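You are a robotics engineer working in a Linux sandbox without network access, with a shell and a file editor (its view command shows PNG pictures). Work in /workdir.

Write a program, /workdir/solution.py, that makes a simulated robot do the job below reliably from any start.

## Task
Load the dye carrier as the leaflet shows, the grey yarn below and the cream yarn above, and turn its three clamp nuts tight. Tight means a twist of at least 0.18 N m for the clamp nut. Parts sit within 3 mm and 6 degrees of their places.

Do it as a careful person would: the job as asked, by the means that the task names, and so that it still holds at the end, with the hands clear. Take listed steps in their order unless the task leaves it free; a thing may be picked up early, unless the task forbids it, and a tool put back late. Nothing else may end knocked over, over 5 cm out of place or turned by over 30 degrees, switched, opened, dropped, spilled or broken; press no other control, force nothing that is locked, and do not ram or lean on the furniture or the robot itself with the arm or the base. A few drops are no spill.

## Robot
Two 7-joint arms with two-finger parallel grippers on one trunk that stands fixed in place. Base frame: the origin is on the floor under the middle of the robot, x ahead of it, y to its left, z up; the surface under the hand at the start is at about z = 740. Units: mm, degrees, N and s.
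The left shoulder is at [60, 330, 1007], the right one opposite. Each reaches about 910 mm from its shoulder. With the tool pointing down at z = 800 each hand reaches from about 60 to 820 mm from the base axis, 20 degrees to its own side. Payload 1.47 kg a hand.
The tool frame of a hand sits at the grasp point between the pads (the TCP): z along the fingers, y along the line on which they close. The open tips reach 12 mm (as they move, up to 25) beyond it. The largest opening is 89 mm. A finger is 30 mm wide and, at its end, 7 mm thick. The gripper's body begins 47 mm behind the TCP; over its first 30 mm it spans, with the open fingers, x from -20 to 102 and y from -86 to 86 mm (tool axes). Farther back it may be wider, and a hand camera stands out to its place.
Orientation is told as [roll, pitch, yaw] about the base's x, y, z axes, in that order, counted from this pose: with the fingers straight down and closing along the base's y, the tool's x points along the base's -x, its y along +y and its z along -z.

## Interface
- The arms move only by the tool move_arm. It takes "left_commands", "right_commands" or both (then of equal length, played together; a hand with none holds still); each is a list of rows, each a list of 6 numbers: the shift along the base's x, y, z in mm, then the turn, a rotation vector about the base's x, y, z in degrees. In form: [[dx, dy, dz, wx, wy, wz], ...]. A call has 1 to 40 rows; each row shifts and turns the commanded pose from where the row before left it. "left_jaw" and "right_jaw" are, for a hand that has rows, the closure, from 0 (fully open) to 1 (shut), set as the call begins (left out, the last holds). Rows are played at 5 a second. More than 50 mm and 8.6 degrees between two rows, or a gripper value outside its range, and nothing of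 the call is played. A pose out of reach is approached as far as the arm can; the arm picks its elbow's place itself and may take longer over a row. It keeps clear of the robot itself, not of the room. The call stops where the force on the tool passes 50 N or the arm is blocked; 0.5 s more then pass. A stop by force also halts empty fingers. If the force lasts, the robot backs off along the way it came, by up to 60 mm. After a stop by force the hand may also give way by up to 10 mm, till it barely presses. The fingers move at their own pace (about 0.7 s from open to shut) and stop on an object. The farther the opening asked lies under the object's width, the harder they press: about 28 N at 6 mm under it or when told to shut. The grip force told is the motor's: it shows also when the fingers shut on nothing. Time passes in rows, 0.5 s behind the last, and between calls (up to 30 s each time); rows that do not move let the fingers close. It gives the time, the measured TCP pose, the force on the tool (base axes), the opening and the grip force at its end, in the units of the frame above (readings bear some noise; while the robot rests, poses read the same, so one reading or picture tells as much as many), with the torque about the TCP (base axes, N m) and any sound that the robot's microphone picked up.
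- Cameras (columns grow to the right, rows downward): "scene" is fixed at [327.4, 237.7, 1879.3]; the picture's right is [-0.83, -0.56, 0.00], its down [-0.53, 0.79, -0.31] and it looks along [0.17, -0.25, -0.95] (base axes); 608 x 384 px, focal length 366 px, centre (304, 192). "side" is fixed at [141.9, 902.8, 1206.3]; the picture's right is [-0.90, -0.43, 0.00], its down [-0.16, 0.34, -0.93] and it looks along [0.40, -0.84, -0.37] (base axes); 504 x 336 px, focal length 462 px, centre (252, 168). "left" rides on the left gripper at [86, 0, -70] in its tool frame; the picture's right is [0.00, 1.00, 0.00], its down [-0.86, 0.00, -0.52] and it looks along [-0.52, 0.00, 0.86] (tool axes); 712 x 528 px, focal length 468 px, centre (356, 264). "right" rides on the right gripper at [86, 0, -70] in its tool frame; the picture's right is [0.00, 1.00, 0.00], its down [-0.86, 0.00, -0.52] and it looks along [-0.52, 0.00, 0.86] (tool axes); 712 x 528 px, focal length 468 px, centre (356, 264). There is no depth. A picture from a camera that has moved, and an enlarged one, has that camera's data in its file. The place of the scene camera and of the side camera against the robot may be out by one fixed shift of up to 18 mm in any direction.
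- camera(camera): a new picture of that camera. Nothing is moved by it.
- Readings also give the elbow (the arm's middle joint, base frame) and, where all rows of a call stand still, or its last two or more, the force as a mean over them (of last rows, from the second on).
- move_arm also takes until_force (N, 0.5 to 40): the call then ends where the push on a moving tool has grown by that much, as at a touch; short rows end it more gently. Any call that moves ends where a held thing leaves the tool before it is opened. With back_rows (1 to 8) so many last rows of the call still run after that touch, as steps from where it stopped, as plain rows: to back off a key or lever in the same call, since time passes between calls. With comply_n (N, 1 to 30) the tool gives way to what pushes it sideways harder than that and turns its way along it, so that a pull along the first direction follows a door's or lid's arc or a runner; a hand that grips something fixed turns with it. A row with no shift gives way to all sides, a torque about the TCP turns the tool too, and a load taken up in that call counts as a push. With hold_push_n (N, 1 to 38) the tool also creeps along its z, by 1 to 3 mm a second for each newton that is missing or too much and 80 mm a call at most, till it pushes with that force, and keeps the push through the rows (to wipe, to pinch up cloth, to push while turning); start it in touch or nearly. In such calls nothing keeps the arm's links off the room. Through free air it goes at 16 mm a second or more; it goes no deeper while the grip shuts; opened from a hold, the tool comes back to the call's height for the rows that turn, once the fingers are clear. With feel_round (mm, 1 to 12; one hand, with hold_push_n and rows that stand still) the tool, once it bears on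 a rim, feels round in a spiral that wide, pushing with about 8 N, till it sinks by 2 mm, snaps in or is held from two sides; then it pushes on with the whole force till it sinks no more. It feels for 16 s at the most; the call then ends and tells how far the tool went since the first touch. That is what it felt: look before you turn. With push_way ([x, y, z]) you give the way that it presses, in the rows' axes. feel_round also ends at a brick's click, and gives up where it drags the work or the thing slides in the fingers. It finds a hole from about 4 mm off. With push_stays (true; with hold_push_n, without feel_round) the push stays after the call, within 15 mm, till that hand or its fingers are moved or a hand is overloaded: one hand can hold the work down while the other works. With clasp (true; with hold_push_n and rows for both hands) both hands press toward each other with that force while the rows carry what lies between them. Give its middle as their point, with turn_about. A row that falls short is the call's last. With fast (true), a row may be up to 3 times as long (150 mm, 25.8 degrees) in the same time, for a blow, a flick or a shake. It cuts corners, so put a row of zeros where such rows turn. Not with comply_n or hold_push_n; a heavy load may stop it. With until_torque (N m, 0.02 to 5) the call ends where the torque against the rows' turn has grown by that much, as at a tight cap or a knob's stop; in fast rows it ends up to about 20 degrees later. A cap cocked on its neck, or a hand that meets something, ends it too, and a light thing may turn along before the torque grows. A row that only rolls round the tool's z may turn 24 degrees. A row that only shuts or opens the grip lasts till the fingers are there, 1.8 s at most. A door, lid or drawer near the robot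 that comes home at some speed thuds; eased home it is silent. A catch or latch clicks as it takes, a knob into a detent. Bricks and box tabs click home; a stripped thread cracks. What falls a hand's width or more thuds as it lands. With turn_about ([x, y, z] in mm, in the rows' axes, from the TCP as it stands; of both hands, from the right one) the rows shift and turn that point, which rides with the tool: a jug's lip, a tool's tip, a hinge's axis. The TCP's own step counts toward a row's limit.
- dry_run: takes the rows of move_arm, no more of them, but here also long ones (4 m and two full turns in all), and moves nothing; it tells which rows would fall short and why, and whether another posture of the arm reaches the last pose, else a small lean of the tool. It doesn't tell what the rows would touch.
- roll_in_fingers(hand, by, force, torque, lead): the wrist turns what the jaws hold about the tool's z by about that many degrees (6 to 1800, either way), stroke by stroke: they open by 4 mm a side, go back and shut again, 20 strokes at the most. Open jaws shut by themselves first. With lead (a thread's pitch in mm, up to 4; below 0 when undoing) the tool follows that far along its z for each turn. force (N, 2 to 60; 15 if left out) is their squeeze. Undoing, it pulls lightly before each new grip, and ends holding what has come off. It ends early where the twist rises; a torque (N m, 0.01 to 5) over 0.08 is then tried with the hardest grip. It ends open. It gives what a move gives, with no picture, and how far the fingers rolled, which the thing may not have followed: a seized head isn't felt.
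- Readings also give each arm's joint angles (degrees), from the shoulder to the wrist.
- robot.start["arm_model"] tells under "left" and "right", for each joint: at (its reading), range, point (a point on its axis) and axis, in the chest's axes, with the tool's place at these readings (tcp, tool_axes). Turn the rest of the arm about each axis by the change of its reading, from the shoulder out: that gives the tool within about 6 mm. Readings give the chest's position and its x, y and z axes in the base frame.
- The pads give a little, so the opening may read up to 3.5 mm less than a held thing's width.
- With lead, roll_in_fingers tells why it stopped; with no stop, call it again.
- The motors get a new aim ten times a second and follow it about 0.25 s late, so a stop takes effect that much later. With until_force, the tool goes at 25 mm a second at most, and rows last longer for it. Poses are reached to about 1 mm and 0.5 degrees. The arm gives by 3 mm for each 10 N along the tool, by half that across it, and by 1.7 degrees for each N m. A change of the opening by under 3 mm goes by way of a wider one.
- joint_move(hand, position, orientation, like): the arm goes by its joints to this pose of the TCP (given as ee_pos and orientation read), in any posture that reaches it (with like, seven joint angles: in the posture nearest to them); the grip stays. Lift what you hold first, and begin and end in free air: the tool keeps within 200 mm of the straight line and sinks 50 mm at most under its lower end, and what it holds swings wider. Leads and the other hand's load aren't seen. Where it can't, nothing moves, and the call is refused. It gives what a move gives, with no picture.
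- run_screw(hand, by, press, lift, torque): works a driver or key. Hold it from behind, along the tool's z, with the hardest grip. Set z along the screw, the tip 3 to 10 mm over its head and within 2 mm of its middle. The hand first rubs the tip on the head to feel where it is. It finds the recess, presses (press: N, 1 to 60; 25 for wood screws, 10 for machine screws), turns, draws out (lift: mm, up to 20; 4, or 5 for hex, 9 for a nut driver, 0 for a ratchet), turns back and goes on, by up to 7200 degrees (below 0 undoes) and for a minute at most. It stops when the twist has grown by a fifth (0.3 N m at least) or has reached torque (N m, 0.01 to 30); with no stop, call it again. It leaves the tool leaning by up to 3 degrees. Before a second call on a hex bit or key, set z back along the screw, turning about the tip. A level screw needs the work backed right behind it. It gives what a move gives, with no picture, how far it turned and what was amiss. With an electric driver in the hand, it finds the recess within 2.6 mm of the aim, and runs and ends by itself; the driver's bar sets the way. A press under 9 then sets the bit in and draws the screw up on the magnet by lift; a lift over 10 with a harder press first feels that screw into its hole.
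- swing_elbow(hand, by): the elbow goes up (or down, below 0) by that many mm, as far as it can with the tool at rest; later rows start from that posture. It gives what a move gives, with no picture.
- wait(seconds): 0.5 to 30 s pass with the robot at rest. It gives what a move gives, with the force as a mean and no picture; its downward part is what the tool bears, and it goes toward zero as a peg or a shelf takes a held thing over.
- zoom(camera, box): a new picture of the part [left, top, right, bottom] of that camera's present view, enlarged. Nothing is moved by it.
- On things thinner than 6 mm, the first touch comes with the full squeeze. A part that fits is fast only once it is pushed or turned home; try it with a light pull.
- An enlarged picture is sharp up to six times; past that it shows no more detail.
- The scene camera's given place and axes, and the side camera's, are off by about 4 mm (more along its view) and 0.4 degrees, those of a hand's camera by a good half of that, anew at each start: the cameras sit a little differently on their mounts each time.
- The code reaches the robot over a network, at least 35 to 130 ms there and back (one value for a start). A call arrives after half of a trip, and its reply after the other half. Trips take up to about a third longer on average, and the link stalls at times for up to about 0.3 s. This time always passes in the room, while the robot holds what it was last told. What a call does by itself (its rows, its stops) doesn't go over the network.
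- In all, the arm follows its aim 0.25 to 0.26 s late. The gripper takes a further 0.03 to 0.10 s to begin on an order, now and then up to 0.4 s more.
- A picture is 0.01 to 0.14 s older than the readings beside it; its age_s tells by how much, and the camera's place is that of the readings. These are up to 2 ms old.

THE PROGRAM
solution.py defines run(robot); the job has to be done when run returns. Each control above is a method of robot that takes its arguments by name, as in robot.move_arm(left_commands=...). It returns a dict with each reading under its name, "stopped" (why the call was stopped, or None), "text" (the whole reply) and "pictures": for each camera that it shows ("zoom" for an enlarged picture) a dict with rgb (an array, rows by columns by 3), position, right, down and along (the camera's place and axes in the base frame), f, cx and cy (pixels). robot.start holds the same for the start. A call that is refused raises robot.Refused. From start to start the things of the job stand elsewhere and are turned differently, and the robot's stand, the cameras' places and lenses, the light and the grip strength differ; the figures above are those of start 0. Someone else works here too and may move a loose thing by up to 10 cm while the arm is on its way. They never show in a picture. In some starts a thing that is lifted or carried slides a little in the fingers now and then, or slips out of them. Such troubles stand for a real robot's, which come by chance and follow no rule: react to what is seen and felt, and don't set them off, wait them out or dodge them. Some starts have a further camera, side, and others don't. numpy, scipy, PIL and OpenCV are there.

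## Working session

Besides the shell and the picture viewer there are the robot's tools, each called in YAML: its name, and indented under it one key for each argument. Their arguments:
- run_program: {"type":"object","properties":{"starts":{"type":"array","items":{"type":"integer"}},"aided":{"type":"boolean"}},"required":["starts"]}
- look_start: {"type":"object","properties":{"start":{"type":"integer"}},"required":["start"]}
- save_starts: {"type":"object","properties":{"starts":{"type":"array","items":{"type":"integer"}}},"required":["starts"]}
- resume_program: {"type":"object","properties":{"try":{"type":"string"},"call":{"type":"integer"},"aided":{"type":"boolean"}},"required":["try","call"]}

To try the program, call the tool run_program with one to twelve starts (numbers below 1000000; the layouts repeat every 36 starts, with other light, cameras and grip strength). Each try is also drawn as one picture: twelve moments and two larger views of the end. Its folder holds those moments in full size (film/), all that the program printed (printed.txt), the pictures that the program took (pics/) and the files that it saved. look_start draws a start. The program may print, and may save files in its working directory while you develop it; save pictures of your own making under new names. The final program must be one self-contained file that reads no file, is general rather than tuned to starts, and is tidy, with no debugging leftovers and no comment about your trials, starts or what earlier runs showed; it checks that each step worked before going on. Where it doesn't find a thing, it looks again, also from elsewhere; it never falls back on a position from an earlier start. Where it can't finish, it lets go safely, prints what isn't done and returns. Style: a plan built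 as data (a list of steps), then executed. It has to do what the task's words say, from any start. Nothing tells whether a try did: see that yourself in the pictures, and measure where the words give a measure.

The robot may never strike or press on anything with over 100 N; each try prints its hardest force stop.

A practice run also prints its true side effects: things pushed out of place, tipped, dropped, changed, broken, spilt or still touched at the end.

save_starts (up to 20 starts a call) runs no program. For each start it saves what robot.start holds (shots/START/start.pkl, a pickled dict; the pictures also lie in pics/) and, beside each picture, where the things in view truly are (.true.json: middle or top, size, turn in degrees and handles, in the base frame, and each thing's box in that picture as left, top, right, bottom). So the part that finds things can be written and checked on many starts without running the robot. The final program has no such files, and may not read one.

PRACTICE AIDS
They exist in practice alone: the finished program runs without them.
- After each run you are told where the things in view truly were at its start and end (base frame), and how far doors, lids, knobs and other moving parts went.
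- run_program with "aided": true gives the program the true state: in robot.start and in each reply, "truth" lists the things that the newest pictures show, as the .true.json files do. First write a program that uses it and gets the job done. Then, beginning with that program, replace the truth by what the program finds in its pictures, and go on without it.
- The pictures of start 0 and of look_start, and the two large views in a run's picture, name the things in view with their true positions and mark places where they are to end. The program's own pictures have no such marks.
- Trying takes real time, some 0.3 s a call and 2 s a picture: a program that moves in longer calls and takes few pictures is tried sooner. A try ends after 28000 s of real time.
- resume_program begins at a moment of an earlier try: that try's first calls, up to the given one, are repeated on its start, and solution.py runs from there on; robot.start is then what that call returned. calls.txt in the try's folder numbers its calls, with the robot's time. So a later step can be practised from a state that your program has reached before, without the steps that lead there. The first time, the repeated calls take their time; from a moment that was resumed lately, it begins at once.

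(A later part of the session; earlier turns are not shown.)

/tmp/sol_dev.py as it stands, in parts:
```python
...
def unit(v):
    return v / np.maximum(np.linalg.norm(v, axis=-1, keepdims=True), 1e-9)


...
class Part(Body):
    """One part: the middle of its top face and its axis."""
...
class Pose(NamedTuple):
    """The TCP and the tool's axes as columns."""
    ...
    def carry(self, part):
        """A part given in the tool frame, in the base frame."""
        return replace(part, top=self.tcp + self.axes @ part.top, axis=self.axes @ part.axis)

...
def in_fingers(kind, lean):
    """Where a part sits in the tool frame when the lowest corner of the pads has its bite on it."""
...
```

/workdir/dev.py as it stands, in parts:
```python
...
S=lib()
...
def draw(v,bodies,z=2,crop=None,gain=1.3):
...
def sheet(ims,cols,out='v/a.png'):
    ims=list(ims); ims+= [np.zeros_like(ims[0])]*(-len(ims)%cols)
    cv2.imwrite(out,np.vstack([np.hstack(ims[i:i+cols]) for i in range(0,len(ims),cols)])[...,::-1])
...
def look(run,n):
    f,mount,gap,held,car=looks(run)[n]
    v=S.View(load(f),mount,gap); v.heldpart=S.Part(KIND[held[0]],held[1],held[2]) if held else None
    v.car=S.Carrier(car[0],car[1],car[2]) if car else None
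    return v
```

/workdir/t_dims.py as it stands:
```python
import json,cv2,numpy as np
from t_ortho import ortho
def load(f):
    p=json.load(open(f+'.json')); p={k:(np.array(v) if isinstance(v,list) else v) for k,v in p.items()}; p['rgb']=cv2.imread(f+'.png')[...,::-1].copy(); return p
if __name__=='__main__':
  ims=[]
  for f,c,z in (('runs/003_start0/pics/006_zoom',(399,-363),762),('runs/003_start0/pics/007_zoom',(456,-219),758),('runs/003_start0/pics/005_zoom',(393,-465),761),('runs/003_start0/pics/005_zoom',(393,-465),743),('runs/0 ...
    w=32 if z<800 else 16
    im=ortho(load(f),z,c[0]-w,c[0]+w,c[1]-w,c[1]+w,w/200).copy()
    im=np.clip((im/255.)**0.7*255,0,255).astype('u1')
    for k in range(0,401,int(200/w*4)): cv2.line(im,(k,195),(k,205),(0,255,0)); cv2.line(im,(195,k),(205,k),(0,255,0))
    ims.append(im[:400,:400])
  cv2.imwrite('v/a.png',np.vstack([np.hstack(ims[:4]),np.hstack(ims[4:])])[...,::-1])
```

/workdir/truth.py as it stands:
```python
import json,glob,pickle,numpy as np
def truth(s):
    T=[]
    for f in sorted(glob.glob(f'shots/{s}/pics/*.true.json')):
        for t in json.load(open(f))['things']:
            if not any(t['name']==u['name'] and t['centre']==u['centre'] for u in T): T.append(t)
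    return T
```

```bash
cd /workdir; W=170 ./lg 014_start4 | grep -v "settled\|jaw.*gap [45]" | sed -n '4,42p'; echo ...; W=170 ./lg 014_start4 | grep -B9 -A3 "did not close"| grep -v settled; W=170 ./lg 014_start4 | tail -8
```

```text
 33 82.8 calibrated [array([3.05, -1.25, 3.46, -0.25, -0.2 , 0.04]), array([1.23, 0.6 , -0.25, 0.16, -0.18, -0.02])] car[514.29 -9.18 739.74]89.92 15 2 1 -595.38717824593
 33 82.8 load steel seat 0
 33 82.8 search steel seat
 33 82.8 pick G(7.9 right steel[489.04 -176.7 752.93] lean 0 f108)
 35 120.5 confirm steel[490.14 -176.05 757.81][0.01 0.28 0.96] 0.83 [0.83]
 35 120.5 TROUBLE pick there is no room for the fingers beside a steel seat
 35 120.5 recover 
 36 121.8 mv r 1 ['right_jaw'] [489.6 -177.1 938.6] F [-1.1 0.4 0.5] T [-0.02 0.02 -0.01] gap 88.8 0.1 
 38 123.8 mv r 1 [] [489.9 -177.5 959.1] F [0.4 -0.3 -0.3] T [0. -0.01 0.01] gap 88.8 0.0 
 39 124.6 mv r 1 ['right_jaw'] [489.9 -177.5 959.1] F [-0.7 0.6 0.4] T [0.01 -0.02 -0.01] gap 88.8 0.0 
 40 124.6 load steel seat 0
 40 124.6 search steel seat
 40 124.6 pick G(9.8 right steel[490.14 -176.05 757.81][0.01 0.28 0.96] lean 24 f120)
 42 137.5 confirm steel[489.74 -176.95 753.] 0.86 [0.86]
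 43 143.3 mv r 22 ['until_force'] [492.4 -182.6 834.9] F [0.7 0.2 -0.5] T [0.01 0. 0.01] gap 88.8 0.0 
 44 143.3 confirm steel[489.6 -177.24 752.99] 0.84 [0.83 0.86]
 46 147.8 mv r 11 ['until_force'] [491.1 -181.9 782.4] F [0.4 0.5 0.6] T [0.01 -0.02 0.04] gap 48.6 0.0 
 48 150.3 mv r 4 ['until_force'] [492.2 -181.3 768.5] F [0.2 -0.6 0.2] T [-0.03 -0.02 0.01] gap 48.6 0.1 
 50 152.3 mv r 1 ['right_jaw'] [491.5 -181.1 769.3] F [-0.7 0.2 0.3] T [0.01 -0.02 -0.01] gap 35.9 25.8 
 51 154.1 thread_on right 0
 53 160.6 held steel[-4.04 -0.04 16.64][0.45 -0. -0.89] [0.83]
 53 160.6 car[514.21 -9.25 739.68]89.98 [0.87]
 55 162.6 held steel[-7.53 0.09 20.55][0.59 -0. -0.81] [0.9]
 55 162.6 car[514.14 -9.31 739.59]89.97 [0.86 0.84]
 59 167.4 mv r 24 ['until_force'] [508.6 -98.2 904.9] F [0.6 0.7 -0.4] T [-0.02 -0.02 -0.05] gap 35.9 26.2 stopped in row 4 (right hand): the force on the tool changed by
 59 167.4 TROUBLE thread_on the steel seat met the spindle's tip
 59 167.4 recover 
 60 168.3 mv r 1 ['right_jaw'] [508.7 -98.4 904.7] F [-0.1 0.6 -0.8] T [-0.04 -0.02 -0.01] gap 35.9 25.9 
 62 170.1 mv r 1 [] [507.7 -98.9 945.9] F [-0.1 -1.1 -1.3] T [0.01 -0.01 0.05] gap 35.9 25.8 
 62 170.1 load steel seat 0
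 62 170.1 thread_on right 0
 64 172.8 held steel[-8.56 -0.08 22.04][0.62 -0. -0.79] [0.87]
 64 172.8 car[514.16 -9.07 739.54]89.99 [0.84]
 66 175.0 held steel[-8.28 0.06 21.73][0.62 -0. -0.78] [0.86]
 66 175.0 car[514.04 -9.21 739.48]89.98 [0.81 0.83]
 69 179.2 mv r 24 ['until_force'] [508. -98. 904.6] F [-0.3 0. -0.5] T [0.03 -0.01 0.01] gap 35.9 26.3 stopped in row 5 (right hand): the force on the tool changed by as 
 69 179.2 TROUBLE thread_on the steel seat met the spindle's tip
 69 179.2 recover 
 70 180.0 mv r 1 ['right_jaw'] [507.9 -97.8 904.5] F [-0.8 -0.7 -0.1] T [-0.01 0.06 0.02] gap 35.9 25.4 
...
 123 266.7 confirm steel[320.11 -88.55 757.68][0.09 -0.23 0.97] 0.79 [0.79]
 124 272.1 mv l 22 ['until_force'] [328. -108.1 838.3] F [-0.6 0. 0.4] T [0. 0.02 0.02] gap 89.1 0.1 
 125 272.1 confirm steel[319.56 -88.38 753.01] 0.74 [0.76 0.71]
 126 273.6 mv l 1 ['left_jaw'] [327.9 -107.9 838.4] F [-0.5 0.7 -0.2] T [-0.01 -0.02 -0.01] gap 48.7 0.0 
 127 276.6 mv l 12 ['until_force'] [319.4 -89.4 782.5] F [-0.2 0.3 -0.1] T [-0.03 0. 0.04] gap 48.7 0.1 
 129 279.1 mv l 4 ['until_force'] [319.8 -88.7 766.1] F [0. -0.5 0.6] T [0. 0. 0.04] gap 48.7 0.0 
 130 280.1 mv l 1 ['left_jaw'] [319.9 -88.7 766.2] F [0.1 0.8 -0.5] T [-0.01 -0.02 -0.01] gap 26.3 0.0 
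 130 280.1 TROUBLE pick the fingers did not close on the steel seat
 130 280.1 recover 
 131 281.1 mv l 1 ['left_jaw'] [319.9 -88.7 766.2] F [0.3 0.1 -0.2] T [-0.01 0.02 0.05] gap 49.9 0.0 
 134 285.4 mv l 1 ['left_jaw'] [321. -86.6 943.1] F [0.4 -0.3 -0.5] T [-0.01 0. -0.01] gap 88.6 0.1 
 243 535.7 load grey yarn package 1
 243 535.7 search grey yarn package
 243 535.7 pick G(3.8 right grey [412.78 117.52 782.] lean 0 f48)
 245 546.0 confirm grey [412.61 117.29 782.] 0.58 [0.58]
 246 551.7 mv r 21 ['until_force'] [413.5 117.6 835.7] F [-0.8 0.4 0.4] T [0.01 -0.01 0.] gap 88.9 0.0 
 247 551.7 confirm None 0 [0.49 0.46]
 247 551.7 TROUBLE pick a grey yarn package is not where it was
 247 551.7 END 131
```

```bash
cd /workdir && W=150 ./lg 014_start4 | sed -n '56,90p' | grep "held\|stopped\|mv r 2[0-9]\|seated"; python3 - <<'E'
from dev import *
r='014_start4'; ims=[]
P=lambda v:S.Pose(v.tcp,v.tool_axes)
for n,top,ax in((53,[-4.04,-.04,16.64],[.45,0,-.89]),(55,[-7.53,.09,20.55],[.59,0,-.81]),(64,[-8.56,-.08,22.04],[.62,0,-.79])):
    v=look(r,n); h=P(v).carry(S.Part(S.SEAT,np.array(top),S.unit(np.array(ax)))); ims.append(draw(v,[h],2,(h.top,250)))
for n in (245,247):
    v=look(r,n); p=S.Part(S.GREY,np.array([412.6,117.3,782])); ims.append(draw(v,[p],2,(p.top,250)))
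v=look(r,35); p=S.Part(S.SEAT,np.array([489.7,-177,753])); ims.append(draw(v,[p],5,(p.top,250)))
sheet(ims,3); print(S.in_fingers(S.SEAT,24).top,S.in_fingers(S.SEAT,24).axis)
E
```

```text
 82 195.1 mv r 24 ['until_force'] [504. -99.2 890.4] F [1.1 -2.4 -2.2] T [0.03 -0.75 -0.17] gap 35.9 25.9 stopped in row 7 (right hand): the force on 
 86 198.8 seated True [0.96]
 89 216.3 mv r 21 ['until_force'] [628.9 -113.1 838.7] F [-0.3 0.1 0.1] T [-0.01 -0.02 -0.01] gap 88.8 0.1 
 106 238.9 held steel[-1.64 0.05 14.08][-0.04 0.01 -1.] [0.76]
 108 240.9 held steel[-1.3 -0.05 14.69][0.03 0. -1.] [0.69]
 114 248.2 mv r 15 ['until_force'] [515.2 -8.6 891.2] F [-0.8 -0.6 0.9] T [-0.01 0.04 0.01] gap 35.3 25.1 stopped in row 6 (right hand): the force on 
 118 251.3 seated True [0.79]
[-2.56  0.   16.71] [ 0.41  0.   -0.91]
```

View /workdir/v/a.png

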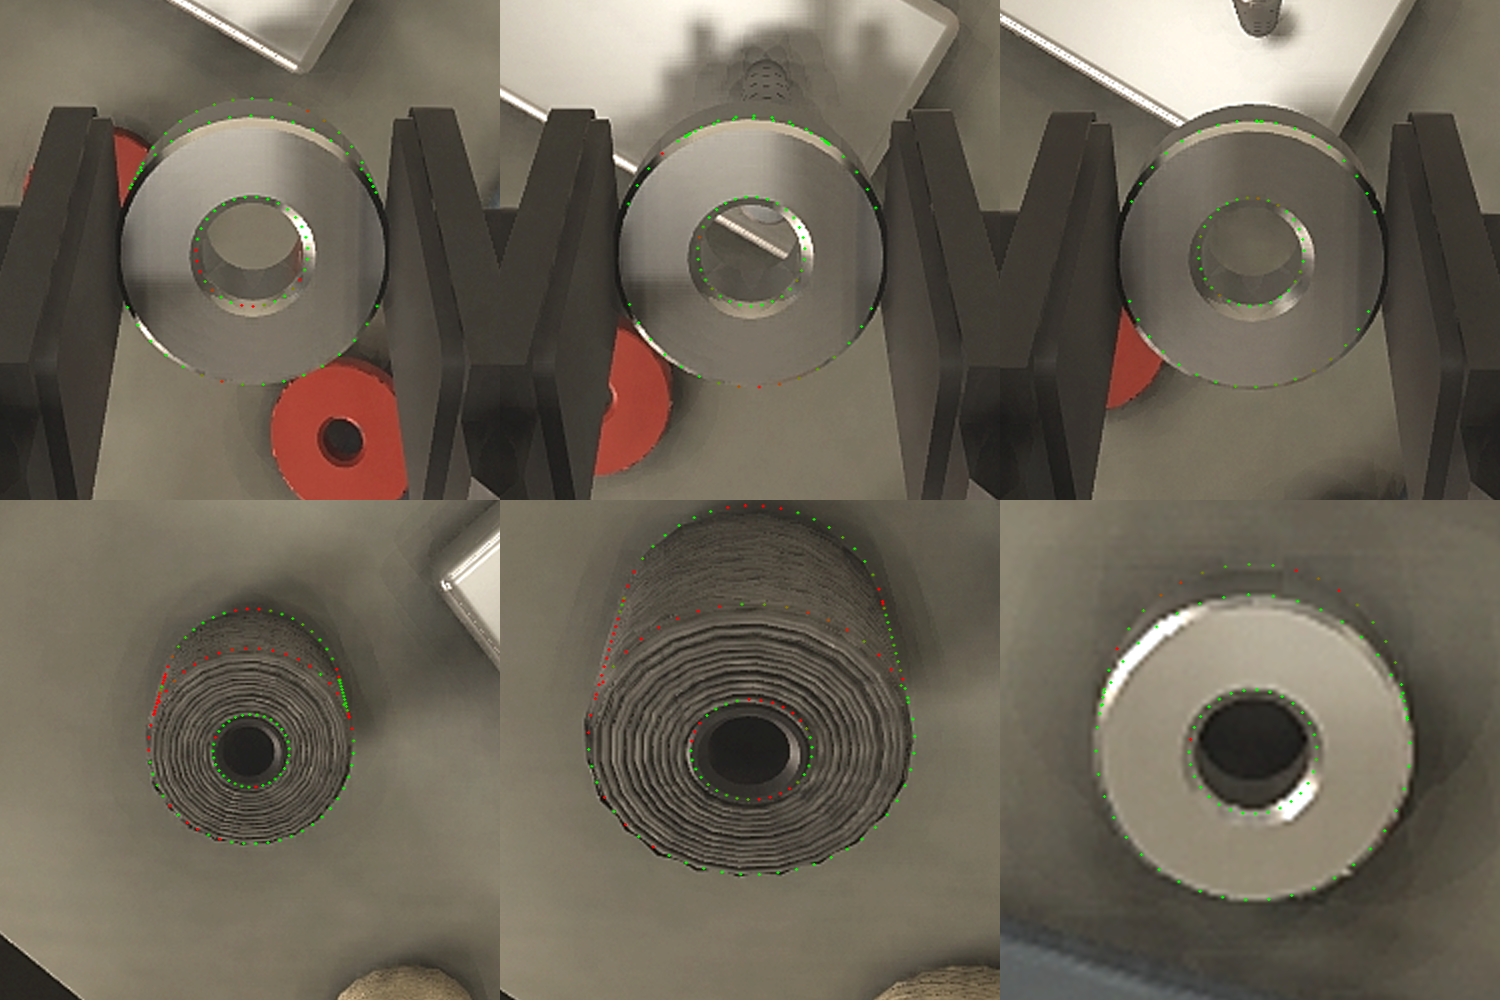

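```bash
cd /workdir && cat build.sh && wc -l src/*.py && cat src/a_head.py src/b_view.py src/c_fit.py
```

```text
#!/bin/sh
# build.sh [extra.py]: solution.py from the sources, optionally with a trial's own run()
cd /workdir; cat src/*.py $1 > solution.py; python3 -m py_compile solution.py
  265 src/a_head.py
   74 src/b_view.py
   90 src/c_fit.py
  252 src/d_find.py
  249 src/e_hand.py
  159 src/f_plan.py
  291 src/g_job.py
 1380 total
"""Load the dye carrier: steel seats, grey yarn, red spacers, cream yarn, then three clamp nuts turned tight.

Units are mm, degrees, N and N m; places are in the robot's base frame.
"""
from copy import copy
from dataclasses import dataclass, field, replace
from itertools import permutations, product
from typing import NamedTuple

import cv2
import numpy as np
from scipy.ndimage import gaussian_filter1d
from scipy.spatial.transform import Rotation


# ---------------------------------------------------------------- the things and the job

@dataclass(frozen=True)
class Kind:
    """A sort of ring-shaped part."""
    name: str
    height: float
    radius: float           # of the wall that the fingers hold
    eye: float              # radius of the plainest circle round the bore
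    bite: float             # how far the fingertips go below the top face
    look: tuple             # least and most redness, yellowness, brightness and roughness of its top face
    flange: float = 0.0     # radius of a washer under the wall
    grain: float = 0.35     # size of surface detail that is not an edge


SEAT = Kind('steel seat', 13, 17.7, 7.2, 11, ((-0.1, 0.1), (-0.25, 0.1), (-0.45, 2), (0, 0.06)))
GREY = Kind('grey yarn package', 42, 26.3, 9.8, 20, ((-0.1, 0.07), (-0.15, 0.05), (-0.9, 0.25), (0.02, 1)), grain=0.9)
SPACER = Kind('red spacer', 9, 23.8, 7.0, 8, ((0.35, 2), (0.35, 2), (-1, 0.5), (0, 0.06)))
CREAM = Kind('cream yarn package', 42, 26.3, 9.8, 20, ((0, 0.2), (0.08, 0.35), (0, 1.2), (0.02, 1)), grain=0.9)
NUT = Kind('clamp nut', 21, 15.5, 5.6, 15, ((-0.1, 0.1), (-0.2, 0.08), (-1.5, -0.2), (0, 0.04)), flange=20.7)
LAYERS = (SEAT, GREY, SPACER, CREAM, NUT)       # the leaflet's order, from the bottom up

TABLE = 740.0                   # height of the table top
REGION = (220, 1020, -760, 820)  # x and y limits of the search
MAT = 9.0                       # thickness of a mat
FLANGE = 3.0                    # thickness of the nut's washer
PLATE = (125.0, 42.5, 24.0)     # half length, half width and height of the carrier's base
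FILLET = 3.0                    # radius of its rounded edges
SPINDLES = (-85.0, 0.0, 85.0)   # along the base
SHANK = 6.0                     # radius of a spindle
THREAD = 10.0                   # length of its threaded end
TIP = 138.0                     # spindle tips over the table
LEAFLET = (212.0, 315.0, 20.0)   # half its width, the length of its face and how far that leans back
UP = np.array([0.0, 0.0, 1.0])


class Trouble(Exception):
    """A step did not work out; it may be tried again."""


# ---------------------------------------------------------------- geometry

def unit(v):
    return v / np.maximum(np.linalg.norm(v, axis=-1, keepdims=True), 1e-9)


def cross(a, b):
    return np.array([a[1] * b[2] - a[2] * b[1], a[2] * b[0] - a[0] * b[2], a[0] * b[1] - a[1] * b[0]])


def turn(vector):
    """Rotation matrix of a rotation vector in degrees."""
    return cv2.Rodrigues(np.radians(vector, dtype=float))[0]


def turn_between(a, b):
    """Rotation vector that takes orientation a to orientation b."""
    return Rotation.from_matrix(b @ a.T).as_rotvec(degrees=True)


def angle_between(a, b):
    return np.degrees(np.arccos(np.clip(a @ b, -1, 1)))


def upright_to(axis):
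    """The shortest rotation that takes the vertical to an axis."""
    return turn(unit(cross(UP, axis)) * angle_between(UP, axis))


def heading(degrees):
    return np.array([np.cos(np.radians(degrees)), np.sin(np.radians(degrees)), 0.0])


def apart(a, b):
    """Distance as seen from above."""
    return np.hypot(a[..., 0] - b[..., 0], a[..., 1] - b[..., 1])


def grid(box, step, z):
    """Points of a level grid over (x0, x1, y0, y1); rows follow x and columns y."""
    x, y = np.meshgrid(np.arange(box[0], box[1], step), np.arange(box[2], box[3], step), indexing='ij')
    return np.stack([x, y, np.full(x.shape, float(z))], -1)


def tip_reach(gap):
    """How far the fingertips stand beyond the TCP at an opening."""
    return np.interp(gap, [0, 27, 36, 45, 53, 63, 71, 89], [24.8, 25, 24.4, 23.5, 22.4, 20.6, 18.4, 12.2])


class Drum(NamedTuple):
    """A solid cylinder, with an optional circle drawn on its top."""
    foot: np.ndarray
    axis: np.ndarray
    radius: float
    height: float
    eye: float = 0.0

    def outline(self, lens):
        """Points and tangents of its rims and of its two sides as seen from a lens."""
        u = unit(cross(self.axis, lens - self.foot + 1e-6))
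        v = cross(self.axis, u)
        top = self.foot + self.height * self.axis
        points, tangents = [], []
        for centre, radius in ((top, self.radius), (self.foot, self.radius), (top, self.eye)):
            if radius:
                a = np.linspace(0, 2 * np.pi, int(24 + radius), endpoint=False)[:, None]
                points.append(centre + radius * (np.cos(a) * u + np.sin(a) * v))
                tangents.append(np.cos(a) * v - np.sin(a) * u)
        along = np.arange(2, self.height - 1, 3.0)[:, None] * self.axis
        s = min(self.radius / max(abs((lens - self.foot) @ v), 1e-6), 1.0)
        for side in (-1, 1):
            points.append(self.foot + along + self.radius * (side * np.sqrt(1 - s * s) * u - s * v))
            tangents.append(np.broadcast_to(self.axis, along.shape))
        return np.vstack(points), np.vstack(tangents)

    def distance(self, points):
        h = (points - self.foot) @ self.axis
        r = np.linalg.norm(points - self.foot - h[..., None] * self.axis, axis=-1)
        return outside(np.stack([r - self.radius, abs(h - self.height / 2) - self.height / 2], -1))

    def hides(self, points, lens):
        """Which points lie behind or inside it."""
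        start, way = points - self.foot, lens - points
        h, dh = start @ self.axis, way @ self.axis + 1e-9
        p, dp = start - h[..., None] * self.axis, way - dh[..., None] * self.axis
        t0, t1 = (0.2 - h) / dh, (self.height - 0.2 - h) / dh
        first, last = np.maximum(np.minimum(t0, t1), 0), np.minimum(np.maximum(t0, t1), 1)
        t = np.clip(-(p * dp).sum(-1) / ((dp * dp).sum(-1) + 1e-9), first, last)
        return (first < last) & (np.linalg.norm(p + t[..., None] * dp, axis=-1) < self.radius - 0.1)


class Box(NamedTuple):
    """A solid box: its middle, its axes as columns and half its size."""
    middle: np.ndarray
    axes: np.ndarray
    half: np.ndarray

    def distance(self, points):
        return outside(abs((points - self.middle) @ self.axes) - self.half)


def outside(excess):
    """Signed distance from a solid, given how far a point is beyond each of its faces."""
    return np.linalg.norm(np.maximum(excess, 0), axis=-1) + np.minimum(excess.max(-1), 0)


def box_hides(low, high, points, lens):
    """Which points lie behind an axis-parallel box."""
    way = lens - points + 1e-9
    a, b = (np.array(low) - points) / way, (np.array(high) - points) / way
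    return np.maximum(np.minimum(a, b).max(-1), 0) < np.minimum(np.maximum(a, b).min(-1), 1)


class Body:
    """Something made of drums, whose outline can be laid on a picture."""

    def outline(self, lens):
        return [np.vstack(a) for a in zip(*(drum.outline(lens) for drum in self.drums()))]

    def hides(self, points, lens):
        return np.any([drum.hides(points, lens) for drum in self.drums()], axis=0)


@dataclass(eq=False)
class Part(Body):
    """One part: the middle of its top face and its axis."""
    kind: Kind
    top: np.ndarray
    axis: np.ndarray = field(default_factory=lambda: UP)

    @property
    def foot(self):
        return self.top - self.kind.height * self.axis

    @property
    def middle(self):
        return (self.top + self.foot) / 2

    @property
    def tilt(self):
        return round(angle_between(self.axis, UP), 1)

    @property
    def pivot(self):
        return self.top

    @property
    def grain(self):
        return self.kind.grain

    def drums(self):
        k = self.kind
        if not k.flange:
            return [Drum(self.foot, self.axis, k.radius, k.height, k.eye)]
        return [Drum(self.foot, self.axis, k.flange, FLANGE),
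                Drum(self.foot + FLANGE * self.axis, self.axis, k.radius, k.height - FLANGE, k.eye)]

    def moved(self, shift, rotation=(0, 0, 0)):
        return replace(self, top=self.top + shift, axis=turn(rotation) @ self.axis)


@dataclass(eq=False)
class Carrier(Body):
    """The dye carrier: the middle of its underside, the heading of its long side and how many parts each spindle has."""
    pivot: np.ndarray
    yaw: float
    loads: list = field(default_factory=lambda: [0, 0, 0])
    grain = 0.35

    @property
    def axes(self):
        return turn([0, 0, self.yaw])

    def on_spindle(self, spindle, height):
        return self.pivot + SPINDLES[spindle] * heading(self.yaw) + height * UP

    def tip(self, spindle):
        return self.on_spindle(spindle, TIP)

    def seated(self, spindle, layer):
        """The part of a layer where it belongs."""
        return Part(LAYERS[layer], self.on_spindle(spindle, PLATE[2] + sum(k.height for k in LAYERS[:layer + 1])))

    def drums(self):
        drums = []
        for spindle, load in enumerate(self.loads):
            drums += [Drum(self.on_spindle(spindle, PLATE[2]), UP, SHANK, TIP - THREAD - PLATE[2]),
                      Drum(self.on_spindle(spindle, TIP - THREAD), UP, SHANK - 1, THREAD - 0.5)]
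            drums += [drum for layer in range(load) for drum in self.seated(spindle, layer).drums()]
        return drums

    def outline(self, lens):
        lines = [super().outline(lens)]
        for across, side, rise in product((0, 1), (-1, 1), (-1, 1)):
            out, along = side * self.axes[:, across], self.axes[:, 1 - across]
            points = (self.pivot + (PLATE[across] - FILLET) * out + (PLATE[2] / 2 + rise * (PLATE[2] / 2 - FILLET)) * UP
                      + np.arange(6 - PLATE[1 - across], PLATE[1 - across] - 5, 4)[:, None] * along)
            normal = unit(cross(along, points[0] - lens))
            normal *= np.sign(normal @ out)
            if normal[2] * rise > 0:
                lines.append((points + FILLET * normal, np.broadcast_to(along, points.shape)))
        return [np.vstack(a) for a in zip(*lines)]

    def hides(self, points, lens):
        size = np.array(PLATE) - FILLET / 2
        return super().hides(points, lens) | box_hides(size * [-1, -1, 0] + FILLET / 2 * UP, size,
                                                       (points - self.pivot) @ self.axes, (lens - self.pivot) @ self.axes)

    def moved(self, shift, rotation=(0, 0, 0)):
        return replace(self, pivot=self.pivot + shift, yaw=self.yaw + rotation[2])


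# ---------------------------------------------------------------- pictures

LENS = np.array([85.6, 0.0, -70.0])     # a hand camera's nominal place and axes in the tool frame
LENS_AXES = np.array([[0, 1, 0], [-0.8565, 0, -0.5162], [-0.5162, 0, 0.8565]])


class View:
    """A hand camera's picture. `mount` is the camera's true shift and turn, in its own axes."""

    def __init__(self, picture, mount, gap, held=None):
        self.light = np.log(picture['rgb'].astype(np.float32) + 12)
        self.size = np.array(self.light.shape[1::-1])
        self.f, self.centre = picture['f'], np.array([picture['cx'], picture['cy']]) - 0.5
        self.given_lens = np.array(picture['position'], float)
        self.given_axes = np.array([picture['right'], picture['down'], picture['along']], float)
        self.mount, self.gap, self.held = mount, gap, held
        self.refresh()
        tints = self.light[:330:4, ::4, :1] - self.light[:330:4, ::4, 1:]
        self.tint = np.median(np.vstack([tints[abs(tints[..., 1] - 0.15) < 0.25], [[0.03, 0.15]]]), axis=0)

    def refresh(self):
        """Work out the camera's place, and what the fingers cover, from the mount."""
        self.lens = self.given_lens + self.mount[:3] @ self.given_axes
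        self.axes = turn(self.mount[3:]).T @ self.given_axes
        matrix = np.vstack([self.f * self.axes[:2] + self.centre[:, None] * self.axes[2], self.axes[2]])
        self.matrix = np.column_stack([matrix, -matrix @ self.lens])
        self.tool_axes = self.given_axes.T @ LENS_AXES
        self.tcp = self.given_lens - self.tool_axes @ LENS
        self.free = np.zeros(self.light.shape[:2], np.uint8)
        self.free[4:-4, 4:-4] = 2
        for side, (thick, end) in product((-1, 1), ((10, 1.5), (18, -12), (34, -30))):
            corners = np.array(list(product((-17, 17), side * (self.gap / 2 + np.array([-0.7, thick])),
                                            (-55, tip_reach(self.gap) + end))))
            hull = cv2.convexHull(np.int32(self.project(self.tcp + corners @ self.tool_axes.T)))
            self.free -= cv2.fillConvexPoly(np.zeros_like(self.free), hull, 1) * (self.free == 2)

    def from_tool(self):
        """The same picture, with places told in the tool frame."""
        view = copy(self)
        view.given_lens, view.given_axes, view.held = LENS, LENS_AXES, None
        view.refresh()
        return view

    def project(self, points):
        return cv2.perspectiveTransform(points.reshape(-1, 1, 3), self.matrix).reshape(*points.shape[:-1], 2)

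    def at_height(self, pixels, z):
        """Where the lines of sight through pixels meet a height."""
        way = (pixels - self.centre) / self.f @ self.axes[:2] + self.axes[2]
        return self.lens + way * ((z - self.lens[2]) / np.minimum(way[..., 2:], -0.5))

    def ground(self, z, step):
        """A level grid over the part of the table that is in view and not too aslant."""
        corners = self.at_height(np.array(list(product((0, 1), (0, 1)))) * self.size, z)[:, :2]
        reach = 1.1 * (self.lens[2] - z)
        low = np.max([corners.min(0), self.lens[:2] - reach, REGION[::2]], axis=0)
        high = np.maximum(np.min([corners.max(0), self.lens[:2] + reach, REGION[1::2]], axis=0), low + 70)
        return grid((low[0], high[0], low[1], high[1]), step, z)

    def shows(self, points):
        """Which points are in the picture, and not behind the fingers or what they hold."""
        pixel = np.clip(self.project(points), 0, self.size - 1).astype(int)
        between = abs((points - self.tcp) @ self.tool_axes[:, 1]) < self.gap / 2 - 1.5
        seen = (self.free[pixel[..., 1], pixel[..., 0]] + between > 1) & ((points - self.lens) @ self.axes[2] > 20)
        for drum in self.held.drums() if self.held else ():
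            seen &= ~drum._replace(radius=drum.radius + 3).hides(points, self.lens)
        return seen

    def sample(self, points):
        """Log colours at a two-dimensional array of points."""
        return cv2.remap(self.light, np.float32(self.project(points)), None, cv2.INTER_LINEAR,
                         borderMode=cv2.BORDER_REPLICATE)


# ---------------------------------------------------------------- fitting outlines to pictures

LYING = (6, 6, 4, 12, 12, 12)           # how far a fit may shift (mm) and turn (degrees) a thing
TILTED = (6, 6, 0.3, 6, 6, 6)
STANDING = (8, 8, 0.1, 1e-3, 1e-3, 4)
GRIPPED = (4, 0.7, 3, 0.7, 6, 1)         # in the tool frame
MOUNT = (2.5, 2.5, 2.5, 0.25, 0.25, 0.25)


class Edges:
    """The edges that one picture shows across the visible outline of a body, within `span` of it."""

    def __init__(self, view, body, others, span):
        lens = view.lens
        points, tangents = body.outline(lens)
        seen = view.shows(points) & ~body.hides(points, lens)
        for other in others:
            if seen.any() and (isinstance(other, Carrier) or apart(other.pivot, body.pivot) < 220):
                seen &= ~other.hides(points, lens)
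        self.view, self.points, tangents = view, points[seen], tangents[seen]
        self.count = len(self.points)
        if self.count < 12:
            return
        self.normals = unit(np.cross(tangents, self.points - lens))
        self.pixel = np.median((self.points - lens) @ view.axes[2]) / view.f
        blur = max(body.grain, 0.8 * self.pixel)
        step = min(0.4 * self.pixel, 0.25)
        self.offsets = np.arange(-round((span + blur) / step), round((span + blur) / step) + 1) * step
        across = self.points[:, None] + self.offsets[:, None] * self.normals[:, None]
        profile = sum(view.sample(across + t * tangents[:, None]) for t in (-0.7, 0, 0.7)) / 3
        contrast = np.linalg.norm(gaussian_filter1d(profile, blur / step, axis=1, order=1), axis=-1) * 2 * blur / step
        peak = (contrast > np.roll(contrast, 1, 1)) & (contrast >= np.roll(contrast, -1, 1))
        peak[:, [0, -1]] = False
        self.strength = peak * contrast ** 2 / (contrast ** 2 + 0.09 ** 2)

    def pull(self, expected, spread):
        """For each point, the offset of the edge near an expected one, and how sure that is."""
        weight = self.strength * np.exp(-0.5 * ((self.offsets - expected[:, None]) / spread) ** 2)
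        total = weight.sum(1) + 1e-9
        return weight @ self.offsets / total, total / (total + 0.25)

    def lever(self, pivot):
        """How a shift and a turn about a pivot move the outline across itself."""
        return np.hstack([self.normals, np.radians(np.cross(self.points - pivot, self.normals))])

    @property
    def support(self):
        """For each point, how plainly an edge lies on it."""
        return self.strength[:, abs(self.offsets) < 0.5 + 0.6 * self.pixel].max(1)


def fit(bodies, views, slacks, spans=(5, 2.5, 1.5), others=(), mounts=()):
    """Move bodies till their outlines lie on the edges in the pictures; `mounts` are corrected in place with them."""
    stiffness = 1 / np.concatenate(list(slacks) + [MOUNT] * len(mounts)) ** 2
    state = np.concatenate([np.zeros(6 * len(bodies))] + list(mounts))
    placed = list(bodies)
    for span in spans:
        terms = []
        for (i, body), view in product(enumerate(placed), views):
            edges = Edges(view, body, [b for b in [*placed, *others] if b is not body], span)
            if edges.count >= 12:
                lever = np.zeros((edges.count, len(state)))
                lever[:, 6 * i:6 * i + 6] = edges.lever(body.pivot)
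                for j, mount in enumerate(mounts, len(bodies)):
                    if mount is view.mount:
                        lever[:, 6 * j:6 * j + 6] = -edges.lever(view.lens) @ np.kron(np.eye(2), view.given_axes.T)
                terms.append((edges, lever))
        change = np.zeros(len(state))
        for spread in np.geomspace(0.55 * span, 0.25 * span, 6):
            normal, push = np.diag(stiffness), -stiffness * state
            for edges, lever in terms:
                offset, sure = edges.pull(lever @ change, max(spread, 0.6 * edges.pixel))
                weighted = lever.T * sure / (0.3 + edges.pixel + 0.5 * spread) ** 2
                normal, push = normal + weighted @ lever, push + weighted @ offset
            change = np.linalg.solve(normal, push)
        state += change
        placed = [body.moved(*state[6 * i:6 * i + 6].reshape(2, 3)) for i, body in enumerate(bodies)]
        for j, mount in enumerate(mounts, len(bodies)):
            mount[:] = state[6 * j:6 * j + 6]
        for view in views if mounts else ():
            view.refresh()
    return placed


def support(body, views, others=()):
    """The share of a body's visible outline that lies on edges, in each picture that shows enough of it."""
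    found = (Edges(view, body, others, 1.5) for view in views)
    return [edges.support.mean() for edges in found if edges.count >= 40]
```

```bash
cd /workdir && cat src/d_find.py
```

```text
# ---------------------------------------------------------------- finding things

def edge_field(view, points):
    """Edges of the picture laid on a grid: doubled gradient directions, of length near 1 where an edge is plain."""
    light = cv2.GaussianBlur(view.sample(points), (0, 0), 0.7)
    x, y = cv2.Sobel(light, -1, 0, 1, scale=1 / 8), cv2.Sobel(light, -1, 1, 0, scale=1 / 8)
    xx, yy, xy = (cv2.transform(a * b, np.ones((1, 3))) for a, b in ((x, x), (y, y), (x, y)))
    seen = cv2.resize(np.uint8(view.shows(points[::3, ::3])), points.shape[1::-1], interpolation=cv2.INTER_NEAREST)
    return cv2.erode(seen, np.ones((5, 5))) / (xx + yy + 0.027 ** 2) * (xx - yy + 2j * xy)


def match(edges, pattern):
    """Correlation of an edge field with a pattern of doubled normals."""
    pattern = pattern / abs(pattern).sum()
    return sum(cv2.filter2D(np.float32(take(edges)), -1, np.float32(take(pattern)), borderType=cv2.BORDER_CONSTANT)
               for take in (np.real, np.imag))


def pattern_grid(reach, step):
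    n = np.arange(-int(reach / step) - 3, int(reach / step) + 4) * step
    return n[:, None] + 1j * n[None, :]


def face_look(view, part):
    """Redness, yellowness, brightness and roughness of a part's top face, and the darkness of its bore."""
    k = part.kind
    circle = np.array([heading(a) for a in range(0, 360, 9)]) @ upright_to(part.axis).T
    face, bore, around = (view.sample(part.top + np.linspace(*radii, 12)[:, None, None] * circle)
                          for radii in ((k.eye + 2, k.radius - 2), (0, 5), (k.radius + 14, k.radius + 24)))
    colour = np.median(face, (0, 1))
    rough = np.median(abs(np.diff(face.mean(-1), axis=0)).mean(0))
    return (*(colour[0] - colour[1:] - view.tint), colour.mean() - np.median(around.mean(-1)), rough,
            colour.mean() - np.percentile(bore.mean(-1), 25))


def looks_right(part, views):
    """Whether a part's face has the colour and grain of its kind, and a dark bore."""
    looks = [face_look(view, part) for view in views if view.shows(part.top)]
    if not looks:
        return False
    *look, bore = np.median(looks, axis=0)
    return bore > 0.15 and all(low <= value <= high for value, (low, high) in zip(look, part.kind.look))


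def sightings(view, step=1.5):
    """Parts that one picture suggests: two concentric circles of a kind's size on a face of its look."""
    found = []
    for kinds in ((SPACER, SEAT, NUT), (GREY, CREAM)):
        points = view.ground(TABLE + MAT / 2 + np.mean([kind.height for kind in kinds]), step)
        edges, rings = edge_field(view, points), {}
        for radius in {r for kind in kinds for r in (kind.eye, kind.radius)}:
            z = pattern_grid(radius, step)
            rings[radius] = match(edges, np.exp(-0.45 * (abs(z) - radius) ** 2 + 2j * np.angle(z)))
        for kind in kinds:
            score = rings[kind.eye] + rings[kind.radius]
            peaks = (score == cv2.dilate(score, np.ones((17, 17)))) & (rings[kind.eye] > 0.45) & (score > 0.85)
            for point, value in zip(points[peaks], score[peaks]):
                part = Part(kind, view.at_height(view.project(point), TABLE + MAT / 2 + kind.height))
                if looks_right(part, [view]):
                    found.append((value, part))
    return found


def find_plate(views, last=None, step=2.5):
    """The carrier, from the rectangle of its base; it keeps the loads and the way round that it last had."""
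    points = grid((300, 850, -350, 450), step, TABLE + PLATE[2] - 1)
    fields = [edge_field(view, points) for view in views]
    edges = sum(fields) / (sum(view.shows(points) for view in views) + 0.5)
    z, guesses = pattern_grid(np.hypot(*PLATE[:2]), step), []
    for yaw in range(0, 180, 3):
        local = z * np.exp(-1j * np.radians(yaw))
        x, y = abs(local.real) - PLATE[0], abs(local.imag) - PLATE[1]
        pattern = np.exp(-x ** 2 / 12) * (y < -3) * 2 - np.exp(-y ** 2 / 12) * (x < -3)
        score = match(edges, pattern * np.exp(2j * np.radians(yaw)))
        at = np.unravel_index(score.argmax(), score.shape)
        guess = Carrier(points[at] - (PLATE[2] - 1) * UP, yaw)
        if last:
            guess = Carrier(guess.pivot, last.yaw + (yaw - last.yaw + 90) % 180 - 90, last.loads)
        guesses.append((score[at], guess))
    fitted = [fit([guess], views, [STANDING], (8, 4, 2))[0] for _, guess in sorted(guesses, key=lambda g: -g[0])[:6]]
    return max(fitted, key=lambda carrier: sum(support(carrier, views)))


def table_picture(views, points):
    """The colours that most pictures show at the points of a grid, without the cameras' tints."""
    seen = np.array([view.shows(points) for view in views])
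    layers = np.array([view.sample(points) + np.float32([0, *view.tint]) for view in views])
    layers = np.sort(np.where(seen[..., None], layers, np.inf), axis=0)
    picture = np.take_along_axis(layers, (seen.sum(0) // 2)[None, ..., None], 0)[0]
    return np.where(np.isinf(picture), np.median(picture[seen.any(0)]), picture)


def find_mats(views, step=2.5):
    """The blue mats, as boxes."""
    points = grid(REGION, step, TABLE + MAT)
    picture = table_picture(views, points)
    blue = cv2.morphologyEx(np.uint8(picture[..., 2] - picture[..., 0] > 0.18), cv2.MORPH_OPEN, np.ones((7, 7)))
    count, labels = cv2.connectedComponents(blue)
    mats = []
    for cells in (points[labels == label] for label in range(1, count)):
        if len(cells) * step ** 2 > 150 ** 2:
            middle, size, yaw = cv2.minAreaRect(np.float32(cells[:, :2]))
            mats.append(Box(np.r_[middle, TABLE], turn([0, 0, yaw]), np.r_[np.divide(size, 2), MAT]))
    return mats


def find_leaflet(views, step=2.5):
    """The leaflet as a box that leans back, from the bright lower edge of its face."""
    points = grid((600, *REGION[1:]), step, TABLE)
    light = table_picture(views, points).mean(-1)
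    rise = np.clip(np.roll(light, -2, 0) - np.roll(light, 2, 0), -0.2, 0.6)
    rise[[0, 1, -2, -1]] = 0
    z, guesses = pattern_grid(LEAFLET[0], step), []
    for yaw in range(-30, 31):
        local = z * np.exp(-1j * np.radians(yaw))
        score = match(rise, np.exp(-local.real ** 2 / 8) * (abs(local.imag) < LEAFLET[0]))
        guesses.append((score.max(), yaw, points[np.unravel_index(score.argmax(), score.shape)]))
    score, yaw, edge = max(guesses, key=lambda guess: guess[0])
    axes = turn([0, 0, yaw]) @ turn([0, LEAFLET[2], 0])
    half = np.array([100, LEAFLET[0] + 10, LEAFLET[1] / 2])
    return [Box(edge + axes @ (half * [1, 0, 1]), axes, half)] if score > 0.2 else []


def gathered(views, carrier):
    """The sightings of several pictures put together; where kinds compete for a place, the two likeliest."""
    groups = []
    for score, part in sorted(((score, part) for view in views for score, part in sightings(view)
                               if not carrier.hides(part.top, view.lens)), key=lambda found: -found[0]):
        group = next((g for g in groups if g[0][1].kind is part.kind and apart(g[0][1].top, part.top) < 24), None)
        if group is None:
            groups.append(group := [])
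        group.append(((score - 0.8) ** 2, part))
    guesses = []
    for group in sorted(groups, key=lambda g: -sum(weight for weight, _ in g)):
        weights, parts = zip(*group)
        part = Part(parts[0].kind, np.average([p.top for p in parts], axis=0, weights=weights))
        rivals = [weight for weight, other in guesses if apart(other.top, part.top) < 38]
        if len(rivals) < 2 and sum(weights) > 0.25 * max(rivals, default=0):
            guesses.append((sum(weights), part))
    return guesses


def showing(part, views, others):
    return [view for view in views if view.shows(part.top + np.array([[9, 0, 0], [-9, 0, 0], [0, 9, 0], [0, -9, 0]])).all()
            and not any(other.hides(part.top, view.lens) for other in others)]


class Bench:
    """What is known to be on the table."""

    def __init__(self):
        self.carrier, self.mats, self.leaflet = None, [], []
        self.wall = -530.0  # the arms stay on this side of it; only things seen beyond it move it out
        self.trust = {}     # for each loose part, how well the last pictures of it bore it out

    @property
    def parts(self):
        return list(self.trust)

    def loose(self, kind, least=0.5):
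        return [part for part, trust in self.trust.items() if part.kind is kind and trust >= least]

    def solids(self, without=None):
        """All that stands on the table, and the wall that may run along its right end."""
        things = [part for part in self.trust if part is not without]
        solids = self.leaflet + [Box(np.array([0, self.wall - 500, 0]), np.eye(3), np.array([3000, 500, 3000]))]
        if self.carrier:
            things.append(self.carrier)
            solids.append(Box(self.carrier.pivot, self.carrier.axes, np.array(PLATE)))
        return solids + [drum for thing in things for drum in thing.drums()]

    def above_floor(self, points):
        """Distance from the table top and the mats."""
        return np.min([points[..., 2] - TABLE] + [mat.distance(points) for mat in self.mats], axis=0)

    def missing(self, kind):
        """How many parts of a kind are not on the carrier yet."""
        return sum(load <= LAYERS.index(kind) for load in self.carrier.loads)

    def others(self, part):
        return [self.carrier] + [other for other in self.trust if apart(other.top, part.top) > 32]

    def resting(self, part, lens):
        """A part slid along the line of sight till its lowest point is on the likeliest floor."""
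        downhill = -unit(UP - part.axis[2] * part.axis)
        lowest = part.foot + max(part.kind.radius, part.kind.flange) * downhill
        over_mat = self.above_floor(np.r_[lowest[:2], TABLE + MAT / 2]) < 0
        floor = min((TABLE, TABLE + MAT), key=lambda z: abs(z - lowest[2]) + 5 * (over_mat != (z > TABLE)))
        sight = part.top - lens
        return part.moved(sight * (floor - lowest[2]) / sight[2])

    def examine(self, guess, views):
        """How well a part, flat or tilted on a mat's edge, fits the pictures near a guess; and that part."""
        others, lens = self.others(guess), np.mean([view.lens for view in views], axis=0)

        def tried(start, slack, spans):
            part, = fit([start], views, [slack], spans, others)
            return np.mean(support(part, views, others) or 0), part

        axes = [guess.axis] + [turn(18 * heading(a)) @ UP for a in range(0, 360, 60)]
        _, best = max((tried(replace(guess, axis=axis), LYING, (4, 2)) for axis in axes), key=lambda t: t[0])
        _, best = tried(best, LYING, (2,))
        if best.tilt < 7:
            return tried(self.resting(Part(best.kind, best.top), lens), STANDING, (2, 1.5))
        return tried(self.resting(best, lens), TILTED, (2, 1.5))

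    def confirm(self, part, views):
        """A known part as close pictures show it, or None if it is not there."""
        trust, found = self.examine(part, views)
        if trust < 0.55:
            self.trust.pop(part, None)
            return None
        self.put(found, trust)
        return found

    def put(self, part, trust):
        others = self.others(part)
        self.trust = {other: t for other, t in self.trust.items() if other in others} | {part: trust}

    def calibrate(self, views, mounts):
        """Find the carrier and the fixtures, and correct the cameras' mounts so that all pictures agree."""
        self.carrier, self.trust = find_plate(views), {}
        guesses, plain = gathered(views, self.carrier), []
        for weight, part in guesses:
            if weight > 0.6 and all(apart(part.top, other.top) > 38 for other in plain):
                plain.append(part)
        self.carrier, *_ = fit([self.carrier] + plain, views, [STANDING] + [LYING] * len(plain), (9, 7, 5, 3), (), mounts)
        self.mats = find_mats(views)
        self.update(views, guesses)
        slacks = [STANDING] + [TILTED if part.tilt else STANDING for part in self.parts]
        self.carrier, *parts = fit([self.carrier] + self.parts, views, slacks, (2.5, 1.5, 1.5), (), mounts)
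        self.trust = dict(zip(parts, self.trust.values()))
        self.leaflet = find_leaflet(views)

    def update(self, views, guesses=None):
        """Check the known parts against new pictures and add those that have turned up."""
        for part in self.parts:
            if shown := showing(part, views, self.others(part)):
                checked, = fit([part], shown, [(1.5, 1.5, 0.1, 1, 1, 1)], (2.5,), self.others(part))
                self.trust[part] = np.mean(support(checked, shown, self.others(part)) or self.trust[part])
        for _, guess in guesses or gathered(views, self.carrier):
            rival = max([self.trust[part] for part in self.trust if part not in self.others(guess)], default=0)
            if rival < 0.7 and (shown := showing(guess, views, self.others(guess))):
                trust, part = self.examine(guess, shown)
                if trust > max(0.58, rival) and looks_right(part, shown):
                    self.put(part, trust)
        for kind in LAYERS:
            for part in sorted(self.loose(kind, 0), key=lambda p: -self.trust[p])[self.missing(kind):]:
                del self.trust[part]
        self.wall = min([self.wall] + [part.top[1] - 95 for part in self.parts if self.trust[part] > 0.65])
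```

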